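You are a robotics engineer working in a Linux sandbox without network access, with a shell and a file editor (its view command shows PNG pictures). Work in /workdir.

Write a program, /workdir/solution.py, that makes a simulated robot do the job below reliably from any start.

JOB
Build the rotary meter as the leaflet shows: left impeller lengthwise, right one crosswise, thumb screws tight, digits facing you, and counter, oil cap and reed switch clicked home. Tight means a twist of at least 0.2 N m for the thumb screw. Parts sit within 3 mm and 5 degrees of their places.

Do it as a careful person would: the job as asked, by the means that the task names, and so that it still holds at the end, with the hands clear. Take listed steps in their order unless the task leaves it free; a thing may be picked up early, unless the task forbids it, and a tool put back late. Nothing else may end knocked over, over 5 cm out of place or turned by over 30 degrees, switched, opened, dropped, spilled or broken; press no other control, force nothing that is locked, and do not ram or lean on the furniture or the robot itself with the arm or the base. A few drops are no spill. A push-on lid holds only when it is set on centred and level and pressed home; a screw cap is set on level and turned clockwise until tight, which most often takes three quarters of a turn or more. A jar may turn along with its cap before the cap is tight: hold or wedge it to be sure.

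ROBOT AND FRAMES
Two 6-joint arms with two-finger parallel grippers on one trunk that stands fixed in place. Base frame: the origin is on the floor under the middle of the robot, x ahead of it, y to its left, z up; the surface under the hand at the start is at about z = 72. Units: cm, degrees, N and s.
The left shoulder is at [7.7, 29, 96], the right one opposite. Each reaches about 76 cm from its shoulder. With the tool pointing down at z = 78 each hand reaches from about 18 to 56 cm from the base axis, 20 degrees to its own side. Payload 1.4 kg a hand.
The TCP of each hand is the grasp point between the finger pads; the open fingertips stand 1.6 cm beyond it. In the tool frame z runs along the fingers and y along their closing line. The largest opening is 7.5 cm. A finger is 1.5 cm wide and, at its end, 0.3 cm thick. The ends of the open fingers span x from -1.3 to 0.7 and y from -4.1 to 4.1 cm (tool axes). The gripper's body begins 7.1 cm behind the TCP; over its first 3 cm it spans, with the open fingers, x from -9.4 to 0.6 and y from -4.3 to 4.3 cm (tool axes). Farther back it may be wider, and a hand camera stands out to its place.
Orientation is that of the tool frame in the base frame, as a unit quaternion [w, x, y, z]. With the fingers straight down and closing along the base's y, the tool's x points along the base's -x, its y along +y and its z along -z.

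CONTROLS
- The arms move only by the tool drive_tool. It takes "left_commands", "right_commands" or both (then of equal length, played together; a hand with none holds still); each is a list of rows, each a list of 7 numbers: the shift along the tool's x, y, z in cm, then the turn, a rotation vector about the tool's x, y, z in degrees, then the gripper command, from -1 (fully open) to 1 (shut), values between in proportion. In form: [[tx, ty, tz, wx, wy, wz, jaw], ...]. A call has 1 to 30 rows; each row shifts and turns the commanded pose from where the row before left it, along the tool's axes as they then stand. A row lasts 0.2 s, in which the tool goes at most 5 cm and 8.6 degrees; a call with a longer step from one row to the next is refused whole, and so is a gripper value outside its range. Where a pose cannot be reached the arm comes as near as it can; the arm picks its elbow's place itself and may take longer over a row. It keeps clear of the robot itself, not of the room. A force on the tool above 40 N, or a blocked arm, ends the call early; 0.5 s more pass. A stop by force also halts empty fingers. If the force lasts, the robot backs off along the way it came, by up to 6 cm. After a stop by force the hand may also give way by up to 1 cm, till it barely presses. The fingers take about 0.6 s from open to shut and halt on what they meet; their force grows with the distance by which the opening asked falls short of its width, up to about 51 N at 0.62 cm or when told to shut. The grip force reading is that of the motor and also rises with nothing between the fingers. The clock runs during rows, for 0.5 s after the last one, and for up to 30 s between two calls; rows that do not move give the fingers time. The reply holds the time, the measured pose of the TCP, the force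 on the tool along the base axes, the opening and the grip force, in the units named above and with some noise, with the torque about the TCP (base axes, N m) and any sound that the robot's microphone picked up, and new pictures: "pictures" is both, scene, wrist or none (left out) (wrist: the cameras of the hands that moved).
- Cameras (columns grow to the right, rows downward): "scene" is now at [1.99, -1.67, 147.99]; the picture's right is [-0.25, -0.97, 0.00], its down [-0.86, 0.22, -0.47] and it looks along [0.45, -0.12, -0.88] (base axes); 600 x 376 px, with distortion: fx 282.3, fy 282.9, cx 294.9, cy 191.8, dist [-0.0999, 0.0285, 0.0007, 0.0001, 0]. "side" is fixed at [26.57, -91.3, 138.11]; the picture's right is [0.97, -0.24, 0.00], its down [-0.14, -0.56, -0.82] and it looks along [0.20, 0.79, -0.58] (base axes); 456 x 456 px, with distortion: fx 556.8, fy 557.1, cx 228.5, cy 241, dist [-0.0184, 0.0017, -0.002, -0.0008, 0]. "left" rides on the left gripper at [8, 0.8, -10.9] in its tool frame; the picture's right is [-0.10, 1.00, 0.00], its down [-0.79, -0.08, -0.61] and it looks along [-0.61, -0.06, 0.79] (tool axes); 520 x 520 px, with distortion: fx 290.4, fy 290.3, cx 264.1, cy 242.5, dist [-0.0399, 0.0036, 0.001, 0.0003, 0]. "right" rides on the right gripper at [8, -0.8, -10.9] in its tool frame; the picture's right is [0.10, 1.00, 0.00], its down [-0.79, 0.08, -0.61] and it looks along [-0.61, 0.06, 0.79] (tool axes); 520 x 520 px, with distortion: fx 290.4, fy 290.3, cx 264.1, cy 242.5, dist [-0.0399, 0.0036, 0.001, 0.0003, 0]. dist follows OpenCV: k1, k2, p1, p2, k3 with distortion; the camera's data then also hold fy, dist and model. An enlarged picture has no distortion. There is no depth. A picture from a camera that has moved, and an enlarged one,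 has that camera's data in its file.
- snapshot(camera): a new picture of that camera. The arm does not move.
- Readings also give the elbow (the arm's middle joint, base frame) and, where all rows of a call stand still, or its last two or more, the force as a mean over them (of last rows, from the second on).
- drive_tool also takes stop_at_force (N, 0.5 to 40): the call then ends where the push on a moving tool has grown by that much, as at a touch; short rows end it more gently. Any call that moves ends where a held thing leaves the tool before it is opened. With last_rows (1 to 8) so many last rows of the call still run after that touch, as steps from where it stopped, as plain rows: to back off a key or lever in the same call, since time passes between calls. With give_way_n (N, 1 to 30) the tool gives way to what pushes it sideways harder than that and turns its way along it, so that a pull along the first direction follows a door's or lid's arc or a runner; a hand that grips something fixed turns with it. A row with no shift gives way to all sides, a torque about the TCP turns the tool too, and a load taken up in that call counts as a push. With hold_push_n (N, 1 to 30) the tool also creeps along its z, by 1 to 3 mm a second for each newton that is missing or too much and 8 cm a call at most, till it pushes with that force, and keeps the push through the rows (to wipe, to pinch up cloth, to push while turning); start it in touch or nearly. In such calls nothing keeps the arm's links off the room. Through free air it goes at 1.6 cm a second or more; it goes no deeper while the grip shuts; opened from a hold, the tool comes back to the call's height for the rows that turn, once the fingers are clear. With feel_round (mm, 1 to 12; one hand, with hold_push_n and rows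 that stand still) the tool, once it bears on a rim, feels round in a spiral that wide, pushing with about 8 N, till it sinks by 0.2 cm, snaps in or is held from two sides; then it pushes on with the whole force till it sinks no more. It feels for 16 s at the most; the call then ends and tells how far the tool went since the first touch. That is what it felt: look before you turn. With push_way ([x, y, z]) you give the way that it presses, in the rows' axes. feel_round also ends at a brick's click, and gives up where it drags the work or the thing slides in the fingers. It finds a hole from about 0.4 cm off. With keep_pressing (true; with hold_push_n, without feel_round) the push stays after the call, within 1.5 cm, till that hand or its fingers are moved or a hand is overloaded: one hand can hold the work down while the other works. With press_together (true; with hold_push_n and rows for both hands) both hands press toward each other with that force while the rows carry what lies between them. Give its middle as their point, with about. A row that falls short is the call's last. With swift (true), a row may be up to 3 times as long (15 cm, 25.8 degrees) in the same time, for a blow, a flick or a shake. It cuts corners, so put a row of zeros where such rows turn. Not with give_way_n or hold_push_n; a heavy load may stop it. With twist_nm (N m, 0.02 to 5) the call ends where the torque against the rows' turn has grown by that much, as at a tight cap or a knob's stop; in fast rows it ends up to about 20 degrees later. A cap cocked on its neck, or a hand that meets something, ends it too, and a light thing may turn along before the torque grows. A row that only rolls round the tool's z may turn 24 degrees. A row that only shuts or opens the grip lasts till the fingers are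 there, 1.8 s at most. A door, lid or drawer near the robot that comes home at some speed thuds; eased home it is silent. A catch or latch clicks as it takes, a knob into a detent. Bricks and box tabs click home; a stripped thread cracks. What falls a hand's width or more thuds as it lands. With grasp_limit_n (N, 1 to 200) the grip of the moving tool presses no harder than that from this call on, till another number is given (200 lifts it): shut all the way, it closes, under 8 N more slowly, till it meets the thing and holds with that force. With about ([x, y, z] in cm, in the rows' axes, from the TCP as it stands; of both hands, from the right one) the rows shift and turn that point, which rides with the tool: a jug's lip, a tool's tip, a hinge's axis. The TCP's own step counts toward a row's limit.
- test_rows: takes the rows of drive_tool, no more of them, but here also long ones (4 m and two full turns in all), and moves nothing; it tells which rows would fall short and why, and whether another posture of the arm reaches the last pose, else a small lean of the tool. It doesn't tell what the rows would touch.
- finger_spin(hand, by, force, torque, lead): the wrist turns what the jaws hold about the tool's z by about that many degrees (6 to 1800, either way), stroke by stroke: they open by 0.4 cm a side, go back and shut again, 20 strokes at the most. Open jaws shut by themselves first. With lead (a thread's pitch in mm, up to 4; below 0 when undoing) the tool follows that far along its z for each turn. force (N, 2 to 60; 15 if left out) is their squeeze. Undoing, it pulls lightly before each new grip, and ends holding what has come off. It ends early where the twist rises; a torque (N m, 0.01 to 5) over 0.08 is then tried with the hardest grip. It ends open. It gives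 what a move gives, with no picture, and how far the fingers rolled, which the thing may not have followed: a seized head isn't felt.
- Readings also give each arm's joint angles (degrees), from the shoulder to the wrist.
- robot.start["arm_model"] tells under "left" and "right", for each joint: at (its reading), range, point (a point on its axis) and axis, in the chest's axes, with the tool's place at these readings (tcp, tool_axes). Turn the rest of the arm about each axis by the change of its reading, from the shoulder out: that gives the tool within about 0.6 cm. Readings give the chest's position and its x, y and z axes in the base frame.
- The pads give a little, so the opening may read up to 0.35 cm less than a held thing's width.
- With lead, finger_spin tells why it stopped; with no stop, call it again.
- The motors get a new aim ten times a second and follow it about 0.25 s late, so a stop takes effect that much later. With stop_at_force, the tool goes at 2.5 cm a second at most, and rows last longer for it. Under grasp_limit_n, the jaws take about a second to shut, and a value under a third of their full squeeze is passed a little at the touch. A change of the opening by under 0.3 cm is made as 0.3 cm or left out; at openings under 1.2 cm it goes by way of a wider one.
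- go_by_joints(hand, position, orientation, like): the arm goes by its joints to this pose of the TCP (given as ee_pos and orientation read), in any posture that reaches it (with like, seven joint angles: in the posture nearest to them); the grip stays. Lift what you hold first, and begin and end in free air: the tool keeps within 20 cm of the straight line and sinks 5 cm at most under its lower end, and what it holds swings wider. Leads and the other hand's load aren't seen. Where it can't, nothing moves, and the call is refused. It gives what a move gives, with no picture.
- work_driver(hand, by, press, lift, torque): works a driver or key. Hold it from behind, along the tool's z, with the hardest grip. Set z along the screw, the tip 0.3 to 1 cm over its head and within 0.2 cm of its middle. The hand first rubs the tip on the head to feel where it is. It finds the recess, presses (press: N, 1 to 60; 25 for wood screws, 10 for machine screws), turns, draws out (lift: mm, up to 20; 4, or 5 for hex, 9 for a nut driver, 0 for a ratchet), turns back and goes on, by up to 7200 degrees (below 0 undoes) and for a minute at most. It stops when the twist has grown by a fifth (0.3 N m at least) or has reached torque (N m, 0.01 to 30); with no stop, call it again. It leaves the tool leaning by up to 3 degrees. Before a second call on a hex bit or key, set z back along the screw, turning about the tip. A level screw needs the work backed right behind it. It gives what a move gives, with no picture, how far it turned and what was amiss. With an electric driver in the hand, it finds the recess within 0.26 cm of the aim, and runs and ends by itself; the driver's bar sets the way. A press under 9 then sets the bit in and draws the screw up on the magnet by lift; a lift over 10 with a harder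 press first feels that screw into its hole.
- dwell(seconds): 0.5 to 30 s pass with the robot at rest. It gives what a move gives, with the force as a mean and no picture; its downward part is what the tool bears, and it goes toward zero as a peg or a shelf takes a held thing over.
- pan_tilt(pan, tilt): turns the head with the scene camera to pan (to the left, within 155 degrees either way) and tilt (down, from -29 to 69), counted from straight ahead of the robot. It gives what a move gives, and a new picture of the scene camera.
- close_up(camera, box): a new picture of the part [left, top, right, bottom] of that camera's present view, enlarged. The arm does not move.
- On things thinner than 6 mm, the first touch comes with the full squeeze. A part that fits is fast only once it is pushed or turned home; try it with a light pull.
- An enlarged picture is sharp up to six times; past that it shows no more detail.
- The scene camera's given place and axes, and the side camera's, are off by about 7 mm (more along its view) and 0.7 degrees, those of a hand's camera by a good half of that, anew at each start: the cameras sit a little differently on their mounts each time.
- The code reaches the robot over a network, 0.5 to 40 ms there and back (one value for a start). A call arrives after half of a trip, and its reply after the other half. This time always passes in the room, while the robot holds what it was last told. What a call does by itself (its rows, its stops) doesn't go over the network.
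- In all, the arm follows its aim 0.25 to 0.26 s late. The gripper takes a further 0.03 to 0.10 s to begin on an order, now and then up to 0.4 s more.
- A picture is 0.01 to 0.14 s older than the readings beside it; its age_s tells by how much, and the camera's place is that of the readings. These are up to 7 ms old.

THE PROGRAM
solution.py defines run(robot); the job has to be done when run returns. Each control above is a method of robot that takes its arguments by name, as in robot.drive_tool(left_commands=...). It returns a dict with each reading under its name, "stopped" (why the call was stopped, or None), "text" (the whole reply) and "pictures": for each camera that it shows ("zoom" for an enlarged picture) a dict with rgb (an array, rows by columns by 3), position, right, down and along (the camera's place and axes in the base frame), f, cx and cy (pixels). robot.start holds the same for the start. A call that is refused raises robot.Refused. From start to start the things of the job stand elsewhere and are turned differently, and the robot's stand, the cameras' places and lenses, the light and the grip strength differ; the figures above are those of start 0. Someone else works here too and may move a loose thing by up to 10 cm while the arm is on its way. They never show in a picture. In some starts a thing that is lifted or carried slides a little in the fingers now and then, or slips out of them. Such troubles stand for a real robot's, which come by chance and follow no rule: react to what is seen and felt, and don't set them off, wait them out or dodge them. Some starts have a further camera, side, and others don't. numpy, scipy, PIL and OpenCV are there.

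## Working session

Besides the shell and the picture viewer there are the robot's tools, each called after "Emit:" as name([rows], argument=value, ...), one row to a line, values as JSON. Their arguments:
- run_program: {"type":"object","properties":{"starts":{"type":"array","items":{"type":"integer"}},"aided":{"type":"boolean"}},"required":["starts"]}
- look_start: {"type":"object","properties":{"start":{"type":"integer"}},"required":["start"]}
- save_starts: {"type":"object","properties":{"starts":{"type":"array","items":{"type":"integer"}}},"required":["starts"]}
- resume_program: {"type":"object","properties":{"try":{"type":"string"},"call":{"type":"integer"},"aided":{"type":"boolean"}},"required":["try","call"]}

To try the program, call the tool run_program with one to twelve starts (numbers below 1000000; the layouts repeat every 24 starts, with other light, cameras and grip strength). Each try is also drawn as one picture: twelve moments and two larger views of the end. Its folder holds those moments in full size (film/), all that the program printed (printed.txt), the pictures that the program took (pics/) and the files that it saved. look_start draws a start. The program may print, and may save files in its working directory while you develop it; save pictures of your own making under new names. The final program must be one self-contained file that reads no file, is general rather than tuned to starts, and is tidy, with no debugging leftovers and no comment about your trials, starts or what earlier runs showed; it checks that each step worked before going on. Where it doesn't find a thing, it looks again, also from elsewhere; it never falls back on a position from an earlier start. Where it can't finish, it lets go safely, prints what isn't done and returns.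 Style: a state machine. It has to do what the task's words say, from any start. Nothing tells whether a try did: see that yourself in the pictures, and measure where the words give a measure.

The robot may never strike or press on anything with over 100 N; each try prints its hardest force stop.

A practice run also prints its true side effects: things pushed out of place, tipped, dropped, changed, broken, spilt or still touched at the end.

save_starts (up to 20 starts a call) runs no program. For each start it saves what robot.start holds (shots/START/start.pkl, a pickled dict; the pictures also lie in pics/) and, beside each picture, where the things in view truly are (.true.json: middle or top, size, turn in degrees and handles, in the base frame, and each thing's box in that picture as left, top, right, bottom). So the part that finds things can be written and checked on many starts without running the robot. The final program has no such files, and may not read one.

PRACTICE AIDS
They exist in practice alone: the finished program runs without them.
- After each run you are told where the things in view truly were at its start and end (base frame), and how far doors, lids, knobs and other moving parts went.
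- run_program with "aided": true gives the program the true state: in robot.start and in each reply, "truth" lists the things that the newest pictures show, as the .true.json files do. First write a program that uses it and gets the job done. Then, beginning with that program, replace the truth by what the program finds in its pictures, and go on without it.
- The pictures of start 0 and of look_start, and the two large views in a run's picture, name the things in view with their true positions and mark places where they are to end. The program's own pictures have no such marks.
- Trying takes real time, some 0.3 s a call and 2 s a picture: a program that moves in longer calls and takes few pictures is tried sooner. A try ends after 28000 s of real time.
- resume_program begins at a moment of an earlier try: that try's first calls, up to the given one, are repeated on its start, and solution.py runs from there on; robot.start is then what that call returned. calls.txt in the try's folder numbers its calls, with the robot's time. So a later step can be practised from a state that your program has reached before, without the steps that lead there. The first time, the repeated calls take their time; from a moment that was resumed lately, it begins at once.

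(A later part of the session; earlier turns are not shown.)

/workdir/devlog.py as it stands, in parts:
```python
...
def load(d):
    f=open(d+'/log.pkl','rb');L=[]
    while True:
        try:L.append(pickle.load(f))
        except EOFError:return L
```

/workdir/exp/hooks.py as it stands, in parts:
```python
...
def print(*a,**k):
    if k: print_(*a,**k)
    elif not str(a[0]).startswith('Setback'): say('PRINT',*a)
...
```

View /workdir/runs/037_start179/film.png

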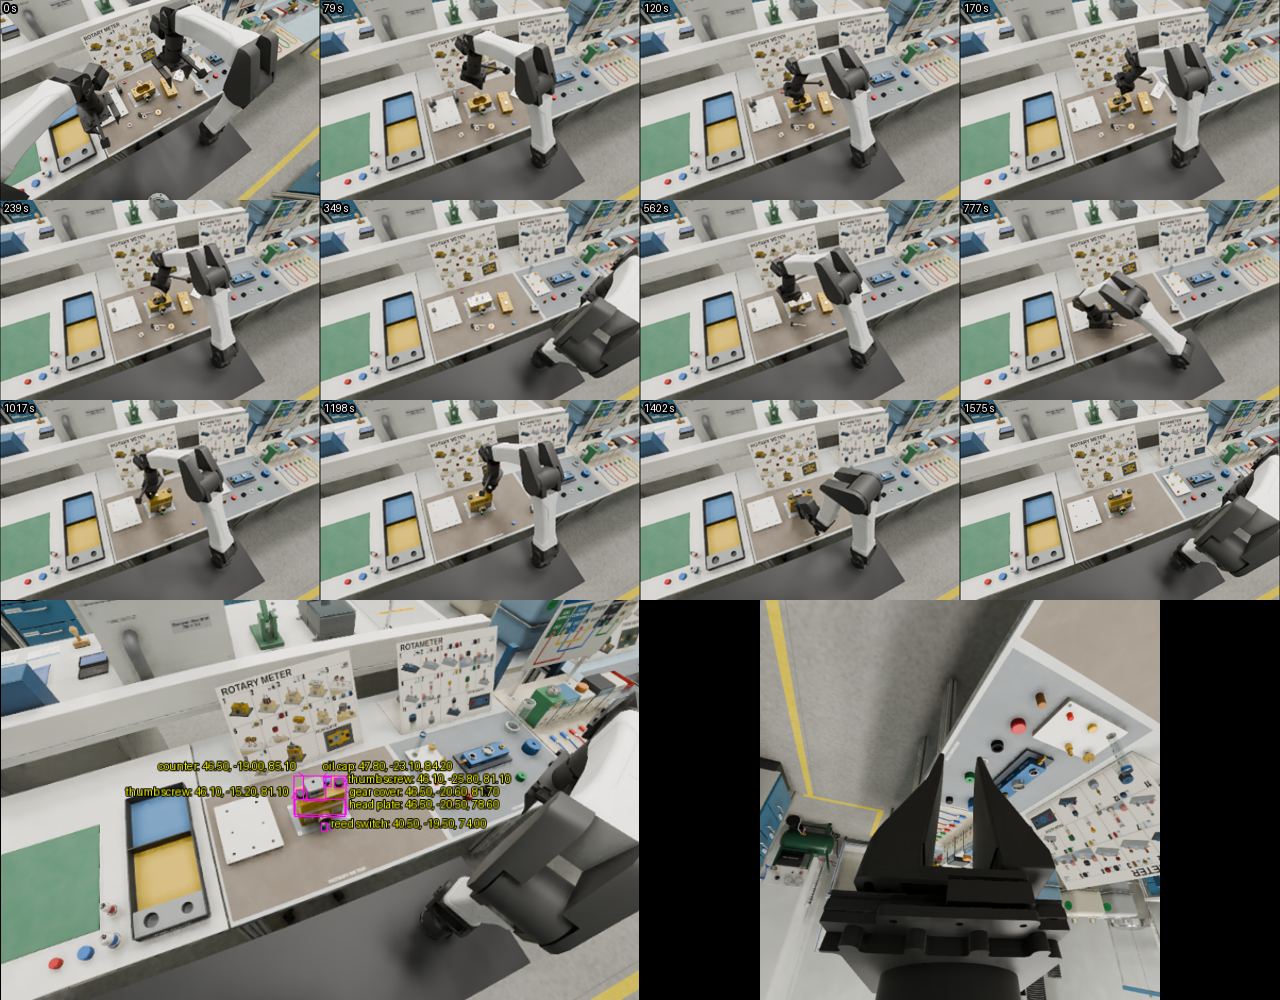

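View /tmp/m.png

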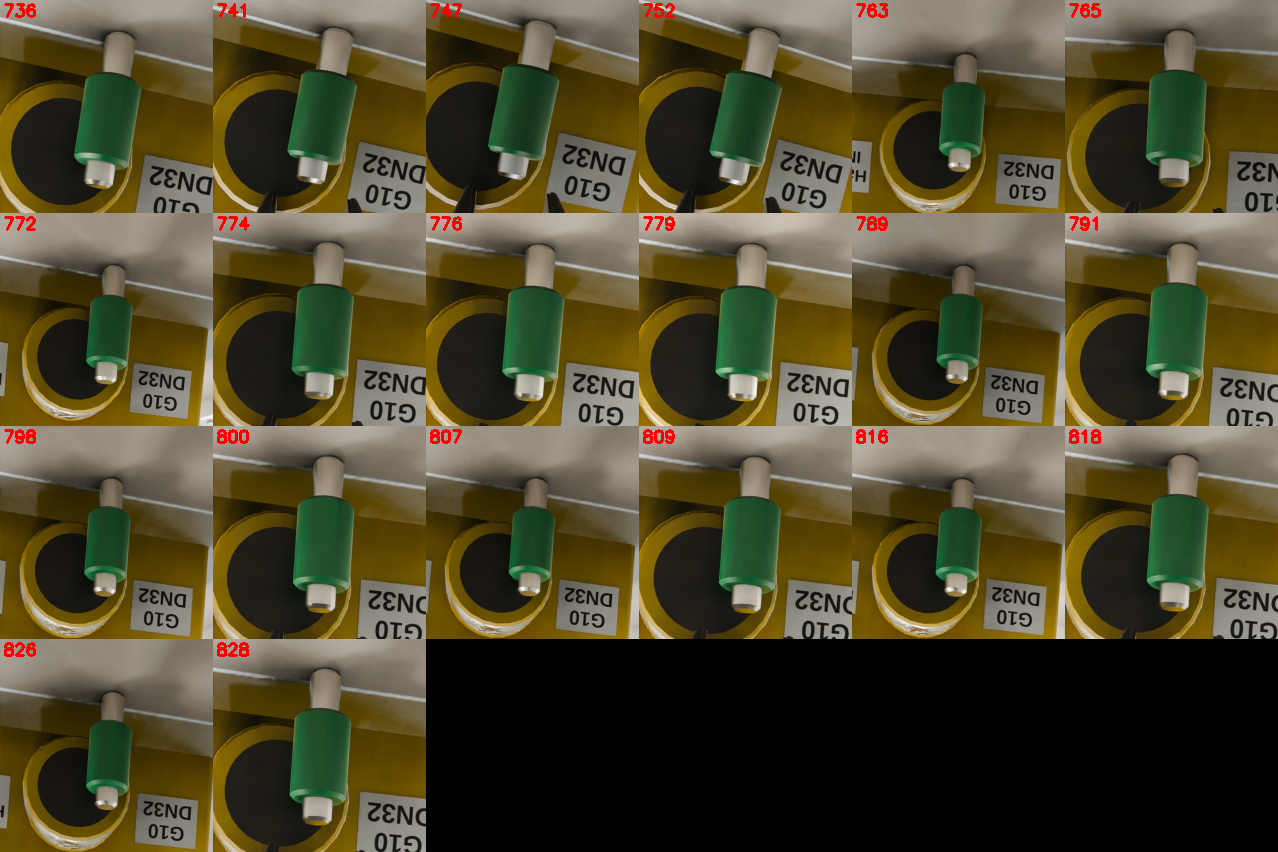

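```bash
cd /workdir && cat src/h_plan.py
```

```text
# ---------------------------------------------------------------------------
# Planning: which hand takes a part how, and by what way it goes
# ---------------------------------------------------------------------------

DOWN = pose(rotation=np.diag([-1.0, 1.0, -1.0]))
YAWS = np.arange(0, 360, 10)
LEAST_ROOM, AMPLE_ROOM = 0.2, 1.2       # between an open finger and the part


class Grasps:
    """All ways to hold a kind of part: one row for each grip and pitch, one column for each yaw.

    spare tells by how much fingers that come from the side may stay back, and still reach past the part's axis.
    """

    def __init__(self, kind):
        rows = [self._row(kind, grip, pitch * DEG) for grip in kind.grips for pitch in grip.pitches]
        self.frames, self.grips, self.spare, self.costs = map(np.array, zip(*rows))
        self.period = len(YAWS) // kind.folds if kind.folds else 1

    @staticmethod
    def _row(kind, grip, pitch):
        frames = turn("z", YAWS * DEG) @ grip.frame @ turn("y", -pitch) @ DOWN @ pose(-PINCH)
        skin = apply(inverse(frames), kind.shape.skin[::3])
        fingers, rest = Hand(grip.width).distances(skin)
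        room = np.where(abs(skin[..., 1]) > grip.width / 2 + 0.1, fingers, 1).min(1)
        fits = (room > 0.12) & (rest.min(1) > 1.2) & np.isin(YAWS, grip.yaws or YAWS)
        spare = 0.6 + (0.55 * abs(np.cos(pitch)) - 0.22) / abs(np.sin(pitch)) if abs(pitch) > 44 * DEG else 0.01
        end_on = not kind.folds and length(apply(frames[0], Hand(0).camera[:3, 3])[:2]) < 4.8
        unseen = 1.5 * end_on * max(grip.frame[2, 3] - 1.4, 0)
        return frames, grip, spare, np.where(fits, grip.cost + unseen + 30 * np.maximum(0.3 - room, 0), np.inf)


@functools.cache
def grasps_of(kind):
    return Grasps(kind)


def off_the_table(tools, hand):
    """Tool poses, drawn back along their z as far as it takes for the fingertips to clear the table."""
    sunk = np.maximum(TABLE + 0.03 - apply(tools, hand.tips)[..., 2].min(-1), 0)
    raised = np.array(tools)
    raised[..., :3, 3] += tools[..., :3, 2] * (sunk / np.minimum(tools[..., 2, 2], -0.1))[..., None]
    return raised


def skewed(tools, angle):
    """Tool poses, turned about the plumb line through the point that pinches."""
    turned = turn("z", angle) @ tools
    turned[..., :3, 3] += apply(tools - turned, PINCH)
    return turned


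def tightness(room, scale):
    """The cost of having only so much room."""
    return np.where(room > 0.02, (scale / np.maximum(room, 0.02)) ** 2, np.inf)


class Clutter:
    """What stands on the table, as points of its skin; shunned are tool poses at which something has failed."""

    CELL, CORNER, CELLS = 0.5, np.array([-40.0, -100.0]), (300, 400)

    def __init__(self, points, shunned=()):
        self.points, self.shunned = points, shunned
        heights = np.full(self.CELLS, TABLE, np.float32)
        heights[:int((DECK_FRONT + 1 - self.CORNER[0]) / self.CELL)] = DECK_TOP + 1
        np.maximum.at(heights, self._cells(points), points[:, 2])
        self.tops = cv2.morphologyEx(heights, cv2.MORPH_CLOSE, np.ones((5, 5), np.uint8))
        self.heights = cv2.dilate(heights, cv2.getStructuringElement(cv2.MORPH_ELLIPSE, (11, 11)))

    def including(self, points):
        return Clutter(np.vstack([self.points, points]), self.shunned)

    def _cells(self, points):
        cells = np.clip((points[..., :2] - self.CORNER) / self.CELL, 0, np.subtract(self.CELLS, 1)).astype(int)
        return cells[..., 0], cells[..., 1]

    def height_near(self, points):
        return self.heights[self._cells(points)]

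    def covers(self, points):
        return self.tops[self._cells(points)] > np.maximum(points[..., 2], TABLE + 0.3)

    def blockage(self, eyes, targets):
        """For about how many cm each line of sight runs through things."""
        return self.covers(np.linspace(targets, eyes, 50)[4:]).mean(0) * length(eyes - targets)

    def clearances(self, tools, hand):
        """For each tool pose and the way down to it, the room round the fingers and round the rest of the hand."""
        away = self.points - tools[:, :3, 3].mean(0)
        near = self.points[length(away[:, :2]) < 19]
        rooms = np.full(len(tools), 9.0), apply(tools, hand.corners)[..., 2].min(1) - TABLE
        for rise in (0.0, 2.5):
            distances = hand.distances(apply(inverse(tools), near - rise * UP).astype(np.float32))
            rooms = [np.minimum(room, gaps.min(1, initial=9)) for room, gaps in zip(rooms, distances)]
            near = near[near[:, 2] > tools[:, 2, 3].min()]
        return rooms

    def room(self, points, above=0.2):
        """How far, seen from above, points lie from all that rises higher than so much over the table."""
        return KDTree(self.points[self.points[:, 2] > TABLE + above, :2]).query(points[..., :2])[0]

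    def opening(self, tool, width):
        """How wide to open the fingers round a part: as wide as the things next to it allow."""
        room = self.clearances(tool[None], Hand(width + 2 * LEAST_ROOM))[0][0]
        most = AMPLE_ROOM if abs(tool[2, 1]) < 0.1 else 1.5 * LEAST_ROOM
        return min(width + 2 * np.clip(LEAST_ROOM + 0.6 * room, LEAST_ROOM, most), WIDEST)

    def route(self, arm, goal, clearance=2.0):
        """Joints from where the arm is to the goal's, raised over whatever lies between."""
        linkage = arm.linkage
        tools = linkage.tool(np.linspace(arm.joints, goal, 60))
        hands = [Hand(width, linkage.mirror) for width in (arm.width, WIDEST * (1 - arm.jaw) / 2)]
        points = np.vstack([part for hand in hands for part in (hand.tips, hand.corners)])
        if arm.held:
            points = np.vstack([points, apply(arm.held.frame, arm.held.shape.skin[::5])])
        swept = apply(tools, points)
        level = tools[:, 2, 3] + np.maximum((self.height_near(swept) + clearance - swept[..., 2]).max(1), 0)
        level = maximum_filter1d(level, 15)
        raised = tools.copy()
        raised[:, 2, 3] = np.minimum(np.maximum.accumulate(level), np.maximum.accumulate(level[::-1])[::-1])
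        path = linkage.joints(np.array([tools[0], *raised, tools[-1]]), min(arm.joints[2], goal[2], linkage.STRETCHED))
        return timed(linkage, path, 14 if arm.held else 19)


def timed(linkage, path, speed):
    """Rows along a path of joints, with a soft start and end; speed is in cm/s."""
    tools = linkage.tool(path)
    gaps = np.array([gap_between(a, b) for a, b in zip(tools, tools[1:])])
    slowness = 1 + np.maximum(linkage.STRETCHED - path[1:, 2], 0) / (12 * DEG)
    run = np.r_[0, np.cumsum(slowness * np.maximum(length(gaps[:, :3]), 25 * length(gaps[:, 3:])))]
    steps = np.convolve(np.ones(1 + int(run[-1] / (0.2 * speed))), (1, 3, 3, 2, 0.7))
    marks = np.cumsum(steps) / steps.sum() * run[-1]
    return np.array([np.interp(marks, run, angles) for angles in path.T]).T


class Access:
    """The cost of each grasp, by each arm, of a part at a frame, to which the hand goes down from rise above.

    The room that a row of grasps has among the clutter is counted in only when that row is checked.
    """

    def __init__(self, arms, clutter, kind, frame, rise=2.5, push=0.0, skew=0.0):
        self.arms, self.clutter, self.grasps, self.rise, self.skew = arms, clutter, grasps_of(kind), rise, skew
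        self.tools = skewed(frame @ self.grasps.frames, skew)
        self.costs = np.full((len(arms), *self.grasps.costs.shape), np.inf)
        self.checked = set()
        usable = np.isfinite(self.grasps.costs) & (self.tools[..., 2, 2] < -0.2)
        tools = self.tools[usable]
        pitch, lean = -np.arcsin(tools[:, 2, :2].T) / DEG
        awkward = self.grasps.costs[usable] / 2 + ((pitch - 8) / 50) ** 2 + (lean / 25) ** 2 + 6 * abs(skew)
        for tool in clutter.shunned:
            awkward += 1.5 * np.exp(-(((tools - tool) * (3, 3, 3, 0.3)) ** 2).sum((1, 2)))
        for arm, costs in zip(arms, self.costs):
            margin = np.minimum(arm.margin(tools), arm.margin(shift(z=rise) @ tools))
            cramped = np.where(margin > 0, 1.5 * np.exp(-abs(margin) / (10 * DEG)), np.inf)
            q = arm.linkage.joints(tools)
            stretched = (np.maximum(60 - q[:, 2] / DEG, 0) / 14) ** 3
            weak = 0.3 * np.maximum(push - arm.strength(q, PINCH), 0) if push else 0
            costs[usable] = awkward + cramped + stretched + weak

    def check(self, side, row):
        """Tells whether the row was still to be checked."""
        costs = self.costs[side, row]
        usable = np.isfinite(costs)
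        if (side, row) in self.checked or not usable.any():
            return False
        self.checked.add((side, row))
        hand = Hand(self.grasps.grips[row].span(self.skew) + 2 * LEAST_ROOM, self.arms[side].linkage.mirror)
        tools = off_the_table(self.tools[row, usable], hand)
        drawn_back = length((tools - self.tools[row, usable])[:, :3, 3]) / self.grasps.spare[row]
        tips = apply(tools, hand.tips)[..., 2].min(1) - TABLE
        fingers, rest = self.clutter.clearances(tools, hand)
        looking = shift(z=max(self.rise - 2.3, 0.2)) @ tools
        hidden = self.clutter.blockage(apply(looking, hand.camera[:3, 3]), apply(looking, PINCH))
        costs[usable] += (np.where(drawn_back < 1, 3 * drawn_back ** 2, np.inf) + np.clip(2 * hidden - 1, 0, 6)
                          + tightness(tips + 0.05, 0.08) + tightness(fingers, 0.25) + tightness(rest, 0.9))
        return True

    def least(self):
        while self.check(*np.unravel_index(self.costs.argmin(), self.costs.shape)[:2]):
            pass
        return self.costs.min()


@dataclass
class Plan:
    """A hand takes a part with the tool at grasp in the part's frame, and sets it at a place, turned by spin."""

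    cost: float
    arm: Arm
    part: Thing
    grasp: np.ndarray
    grip: Grip
    place: Place
    spin: np.ndarray
    skew: float = 0.0           # the fingers come down askew by this angle, and turn the part as they close
    sweep: np.ndarray = None    # or it shoves the part there, with the tool at these poses in the part's frame


def cheapest(plans):
    return min(plans, key=lambda plan: plan.cost)


def plan_strokes(arms, clutter, meter, screw, place):
    """The hold at which each stroke on a screw begins, and the angle that the hand can turn from there."""
    access = Access(arms, clutter, screw.kind, meter @ place.frame)
    columns = range(3, 13)
    while True:
        totals = np.array([sum(np.roll(access.costs, k, 2) for k in range(count + 1)) / (count + 1) + 30 / count
                           for count in columns])
        widest, side, row, first = np.unravel_index(totals.argmin(), totals.shape)
        if not access.check(side, row):
            break
    spin = turn("z", yaw_of(inverse(meter) @ screw.pose))
    grasp = inverse(spin) @ access.grasps.frames[row, first]
    plan = Plan(totals.min(), arms[side], screw, grasp, access.grasps.grips[row], place, spin)
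    return plan, YAWS[columns[widest]] * DEG


class Planner:
    """Finds the cheapest way to bring a part to a place: at once, or by first moving it to where it is handier."""

    DETOUR, SHOVE = 3.0, 2.0

    def __init__(self, arms, clutter, meter, part):
        self.arms, self.clutter, self.meter, self.part = arms, clutter, meter, part
        self.grasps = grasps_of(part.kind)
        self.taking = Access(arms, clutter, part.kind, part.pose)
        if part.shape.radius < 2.5 and abs(part.pose[2, 2]) < 0.2 and self.taking.least() > 3:
            askew = [Access(arms, clutter, part.kind, part.pose, skew=skew * DEG) for skew in (-30, -15, 15, 30)]
            self.taking = min([self.taking, *askew], key=Access.least)

    def plan(self, place):
        setting = self._access(place)
        best = self._best(self.taking, setting, place)
        if not np.isfinite(setting.least()):
            return best
        if best.cost > self.DETOUR + self.taking.least() + setting.least() + 0.7:
            best = cheapest([best, *self._detours(setting, place)])
        if best.cost > 4 * self.DETOUR and self.part.kind.tumbles and self.part.pose[2, 2] < 0.5:
            best = cheapest([best, *self._turnings(setting, place)])
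        trouble = self.taking.least() if np.isfinite(best.cost) else np.inf
        shoves = self._shoves() if trouble > self.SHOVE + 1 else ()
        return cheapest([shove for shove in shoves if shove.cost < trouble] or [best])

    def _shoves(self):
        """Ways to swing the part round with the closed fingers. Their cost counts in that of taking it then."""
        for lever, way in itertools.product(self.part.kind.levers, (-1, 1)):
            end, pivot = apply(self.part.pose, (lever.end, lever.pivot))
            if max(end[2], pivot[2]) < TABLE + 1.5:
                start = end - way * (lever.half_width + 1.6) * unit(np.cross(UP, end - pivot))
                swings = pose(pivot) @ turn("z", way * np.arange(0, 121, 15) * DEG) @ pose(-pivot)
                yield from self._swings(swings @ self.part.pose, apply(swings, np.r_[start[:2], TABLE + 1.0]))

    def _swings(self, frames, spots):
        """The fingers begin a step short of the part, so they go a step farther than it does."""
        kind, clutter = self.part.kind, self.clutter
        skins = apply(frames, kind.shape.skin)
        taking = [min(Access(self.arms, clutter, kind, frame).least(), 20) for frame in frames]
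        pushing = [Access(self.arms, clutter.including(skin), SPOT, pose(spot)) for skin, spot in zip(skins, spots)]
        for end in range(2, len(frames) - 1):
            while True:
                total = np.mean([access.costs for access in pushing[:end + 2]], 0)
                side, row, column = np.unravel_index(total.argmin(), total.shape)
                if not any([access.check(side, row) for access in pushing[:end + 2]]):
                    break
            cost = self.SHOVE + total.min() / 2 + np.mean(taking[end - 1:end + 2])
            cost += 40 * clutter.covers(skins[:end + 1]).mean(1).max()
            sweep = inverse(self.part.pose) @ [access.tools[row, column] for access in pushing[:end + 2]]
            place = Place("mat", kind, inverse(self.meter) @ frames[end])
            yield Plan(cost, self.arms[side], self.part, sweep[0], SPOT.grips[0], place, np.eye(4), sweep=sweep)

    def _detours(self, setting, place):
        """Ways by a spare place, until one is found that can hardly be bettered."""
        least = self.DETOUR + self.taking.least() + setting.least()
        best = np.inf
        for count, spare in enumerate(self._spare_places()):
            if best <= least + 1 + 0.05 * count:
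                return
            resting = self._access(spare)
            detour = self._best(self.taking, resting, spare)
            detour.cost += self.DETOUR + self._best(resting, setting, place).cost
            best = min(best, detour.cost)
            yield detour

    def _turnings(self, setting, place):
        """Ways to lay a fallen part on its side anew. For a quarter turn so low down it is let go a little early."""
        kind = self.part.kind
        goals = [setting, *map(self._access, itertools.islice(self._spare_places(), 24))]
        onward = [0, *(self.DETOUR + self._best(goal, setting, place).cost for goal in goals[1:])]
        sides = [rest for rest in kind.tumbles if rest.lying] or kind.rests[1:2]
        for spare in itertools.islice(self._mat_places(sides, 0.8 * (self.part.pose[2, 2] < -0.5)), 120):
            resting = self._access(spare)
            turning = self._best(self.taking, resting, spare)
            if np.isfinite(turning.cost):
                costs = [self._best(resting, goal, place).cost for goal in goals]
                turning.cost += self.DETOUR + np.add(costs, onward).min()
                yield turning

    def _access(self, place):
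        frame = shift(z=place.drop) @ self.meter @ place.frame
        return Access(self.arms, self.clutter, place.kind, frame, place.entry + 1.5, place.clicks)

    def _best(self, taking, setting, place):
        """Grasps that differ by a turn after which the part looks the same are one and the same hold."""
        period = self.grasps.period
        ends = [end.costs.reshape(*end.costs.shape[:2], -1, period) for end in (taking, setting)]
        while True:
            total = ends[0].min(2) + ends[1].min(2)
            side, row, phase = np.unravel_index(total.argmin(), total.shape)
            if not (taking.check(side, row) or setting.check(side, row)):
                break
        first, last = (costs[side, row, :, phase].argmin() * period + phase for costs in ends)
        return Plan(total.min(), self.arms[side], self.part, self.grasps.frames[row, first], self.grasps.grips[row],
                    place, turn("z", (YAWS[last] - YAWS[first]) * DEG), taking.skew)

    def _spare_places(self):
        """Empty holes of the rack, then the mat, on which the slender parts are laid down."""
        kind = self.part.kind
        girth = length(kind.shape.corners[:, :2]).max()
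        for hole in kind.holes:
            if self.clutter.room(apply(self.meter, hole), RACK_TOP + 0.5) > girth + 0.5:
                yield Place("rack", kind, shift(*hole), ((RACK_TOP - hole[2], 0),))
        yield from self._mat_places([kind.rests[bool(kind.holes)]])

    def _mat_places(self, rests, drop=0.0):
        """Free spots that both hands reach well."""
        kind, room = self.part.kind, self.clutter.room
        spots = np.array(list(itertools.product(range(-28, 29, 2), range(-18, 13, 2), (0,))))
        points = apply(self.meter, spots)
        awkward = np.max([abs(length((points - arm.linkage.base)[:, :2]) - 40) for arm in self.arms], 0)
        awkward += 5 * np.maximum(kind.shape.radius + 3 - room(points), 0)
        frames = [turn("z", yaw * DEG) @ rest.frame
                  for rest in rests for yaw in range(0, 360, 30 if rest.lying or kind.folds else 360)]
        for _ in range(5):
            spot = spots[awkward.argmin()]
            awkward[length(spots - spot) < 7] = np.inf
            for frame in frames:
                frame = pose(spot - apply(frame, kind.shape.middle) * (1, 1, 0)) @ frame
                if room(apply(self.meter @ frame, kind.shape.skin)).min() > 1.2:
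                    yield Place("mat", kind, frame, drop=drop, leeway=0.6, push=0)
```

```bash
cd /workdir; cmp solution.py sol_v4.py && echo v4; grep -n "class Hand" -A62 solution.py; grep -n "DECK_\(FRONT\|TOP\|EDGE\) *[,=]" solution.py | head -3; for n in 736 747 752 765 779 828; do python3 -c "
import json;d=json.load(open('runs/037_start179/pics/${n}_zoom.json'));print($n,{k:d[k] for k in d if k in('position','along','right','down')})"; done
```

```text
v4
612:class Hand:
613-    """The room that a hand takes up, in the tool's frame. Its camera sits a little to one side."""
614-
615-    def __init__(self, width, mirror=0):
616-        self.width = width
617-        self.camera = shift(8.75, -0.87 * mirror, -11.85) @ turn("y", -37.6 * DEG)
618-        fingers = [(x, side * (width / 2 + outer), z) for z, back, _, outer in FINGER
619-                   for x in (FINGER_FRONT, back) for side in (-1, 1)]
620-        self.tips = np.array(fingers[:4])
621-        self.corners = np.vstack([fingers[4:], *itertools.product((-9.4, 0.6), (-4.3, 4.3), (-7.0,)),
622-                                  apply(self.camera, list(itertools.product((-1.25, 1.25), repeat=3)))])
623-
624-    def distances(self, points):
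625-        """About how far points lie from the fingers, and from the rest of the hand."""
626-        x, y, z = np.moveaxis(points, -1, 0)
627-        depth, back, _, outer = FINGER[::-1].T
628-        aside = abs(y) - self.width / 2
629-        fingers = np.maximum.reduce([x - FINGER_FRONT, 0.75 * (np.interp(z, depth, back) - x), z - depth[-1],
630-                                     depth[0] - z, -aside, aside - np.interp(z, depth, outer)])
631-        rails = np.maximum.reduce([abs(x + 4.4) - 5.0, abs(y) - 4.3, abs(z + 8.0) - 1.2])
632-        motor = np.maximum(np.hypot(x + 4.4, y) - 2.9, z + 8.0)
633-        bracket = np.maximum.reduce([abs(x - 3) - 5, abs(y) - 1.2, abs(z + 11.85) - 0.6])
634-        camera = abs(apply(inverse(self.camera), points)).max(-1) - 1.25
635-        return fingers, np.minimum.reduce([rails, motor, bracket, camera])
636-
637-
638-# ---------------------------------------------------------------------------
639-# Pictures, and fitting the edges of a shape to them
640-# ---------------------------------------------------------------------------
641-
642-def stated_camera(data):
643-    axes = np.array([data["right"], data["down"], data["along"]]).T
644-    return pose(data["position"], Rotation.from_matrix(axes).as_matrix())
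645-
646-
647-def stitched(tiles):
648-    """One large picture out of enlarged parts of the same view."""
649-    f = tiles[0]["f"]
650-    boxes = np.array([(np.array([[0, 0], np.subtract(tile["rgb"].shape[1::-1], 1)])
651-                       - [tile["cx"], tile["cy"]]) * f / tile["f"] for tile in tiles])
652-    origin = boxes[:, 0].min(0)
653-    size = (boxes[:, 1].max(0) - origin).astype(int)
654-    rgb = np.zeros((size[1], size[0], 3), np.uint8)
655-    for tile, box in zip(tiles, boxes):
656-        warp = np.c_[np.eye(2) * f / tile["f"], box[0] - origin]
657-        cv2.warpAffine(np.ascontiguousarray(tile["rgb"]), warp, tuple(size), rgb,
658-                       borderMode=cv2.BORDER_TRANSPARENT)
659-    return dict(tiles[0], rgb=rgb, cx=-origin[0], cy=-origin[1])
660-
661-
662-class Picture:
663-    """An enlarged, and so undistorted, picture. Points are given in the camera's frame."""
664-
665-    DIRECTIONS, FARTHEST_SHIFT = 12, 260
666-    VIVID = np.eye(3) - (1 - 3 ** -0.5) / 3     # lets a change of colour count more than one of light
667-
668-    def __init__(self, data):
669-        self.rgb = np.asarray(data["rgb"])
670-        self.f = data["f"]
671-        self.centre = np.array([data["cx"], data["cy"]])
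672-        self.size = np.array(self.rgb.shape[1::-1])
673-        self.tone = np.log(self.rgb.astype(np.float32) + 30)
674-        self.brightness = np.percentile(self.tone[::8, ::8], 60)
--
2073:class Handling:
2074-    """Gets the fingers round a part and off it again, and sees whether it sits at its place."""
2075-
2076-    def __init__(self, scene, plan):
2077-        self.scene, self.plan = scene, plan
2078-        self.arm, self.part, self.place = plan.arm, plan.part, plan.place
2079-        self.width, self.opening = plan.grip.width, WIDEST
2080-
2081-    @property
2082-    def holding(self):
2083-        return abs(self.arm.width - self.width) < 0.45 and self.arm.width > 0.15
2084-
2085-    @property
2086-    def seat(self):
2087-        return self.scene.pose_of(self.place) @ self.plan.spin
2088-
2089-    def goal(self):
2090-        """Where the tool is bound for."""
2091-        return self._tool_at_part()
2092-
2093-    def _tool_at_part(self):
2094-        return off_the_table(skewed(self.part.pose @ self.plan.grasp, self.plan.skew), Hand(self.opening))
2095-
2096-    def _descent(self, goal, point):
2097-        exact = self.part.kind.folds or abs(self.plan.grasp[2, 2]) < 0.8
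2098-        return Descent(self.arm, goal, point, roll=bool(exact))
2099-
2100-    def _overhang(self, tool):
2101-        """By how much the part rises over the fingertips."""
2102-        return self.part.corners[:, 2].max() - apply(tool, Hand(self.opening).tips)[:, 2].min()
2103-
2104-    def _look_at_part(self, margin=0.8, slack=0.25):
2105-        turned = self.part.pose[:3, :3]
2106-        return self.scene.look_at(self.arm, self.part, margin, doubt((slack, slack, 0.05), (1, 1, 13 * slack), turned))
2107-
2108-    def _insist_on_part(self):
2109-        if not self._look_at_part():
2110-            raise Mishap(f"the {self.part.kind.name} is no longer where it was")
2111-
2112-    def _look_at_place(self):
2113-        if self.place in LEAFLET_STEPS:
2114-            self.scene.look_at_meter(self.arm.camera)
2115-        if self.place.name == "rack":
2116-            self.scene.look_at(self.arm, self.scene.rack)
2117-
2118-    def approach(self):
2119-        """Hovers over the part. Tells whether it shows there."""
2120-        arm, part, span = self.arm, self.part, self.plan.grip.span(self.plan.skew)
2121-        self.scene.make_way_for(arm)
2122-        arm.anchor()
2123-        self.opening = self.scene.clutter(part).opening(skewed(part.pose @ self.plan.grasp, self.plan.skew), span)
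2124-        arm.open_to(span + 2 * AMPLE_ROOM)
2125-        descent = self._descent(self._tool_at_part, PINCH)
2126-        self.scene.travel(arm, descent.ideal(self._overhang(self._tool_at_part()) + 2.2))
2127-        return self._look_at_part(1.8, 0.6) and not self.scene.is_built_twin(part)
2128-
2129-    def surround(self):
2130-        """Lowers the open fingers to both sides of the part; with little room, they line up over its top first."""
2131-        descent, top = self._descent(self._tool_at_part, PINCH), self._overhang(self._tool_at_part())
2132-        room, via = (self.opening - self.plan.grip.span(self.plan.skew)) / 2, []
2133-        self.arm.open_to(self.opening)
2134-        descent.square(top + 1.7, 0, 1.5)
2135-        if room < 0.9 * AMPLE_ROOM:
310:DECK_EDGE = DECK_FRONT, DECK_TOP = 15.7, 85.2       # of the slab on which the robot's arms stand
1276:        deck = length(np.maximum(apply(read, np.vstack([hand.tips, hand.corners]))[..., ::2] - DECK_EDGE, 0))
736 {'position': [26.46, -20.88, 78.19], 'right': [-0.1374, 0.9835, -0.1175], 'down': [-0.1224, 0.1008, 0.9873], 'along': [0.983, 0.15, 0.1066]}
747 {'position': [26.47, -21.6, 76.31], 'right': [-0.1533, 0.9739, -0.1672], 'down': [-0.2321, 0.129, 0.9641], 'along': [0.9606, 0.1867, 0.2062]}
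752 {'position': [26.52, -21.97, 76.33], 'right': [-0.1722, 0.9661, -0.1926], 'down': [-0.2355, 0.1495, 0.9603], 'along': [0.9565, 0.2106, 0.2017]}
765 {'position': [26.09, -19.3, 78.83], 'right': [-0.0271, 0.9996, -0.0049], 'down': [-0.022, 0.0043, 0.9997], 'along': [0.9994, 0.0272, 0.0219]}
779 {'position': [26.39, -21.7, 77.99], 'right': [-0.1901, 0.9809, -0.0406], 'down': [-0.1122, 0.0194, 0.9935], 'along': [0.9753, 0.1935, 0.1064]}
828 {'position': [26.28, -21.02, 78.9], 'right': [-0.1475, 0.9886, -0.0295], 'down': [-0.0319, 0.0251, 0.9992], 'along': [0.9885, 0.1483, 0.0278]}
```

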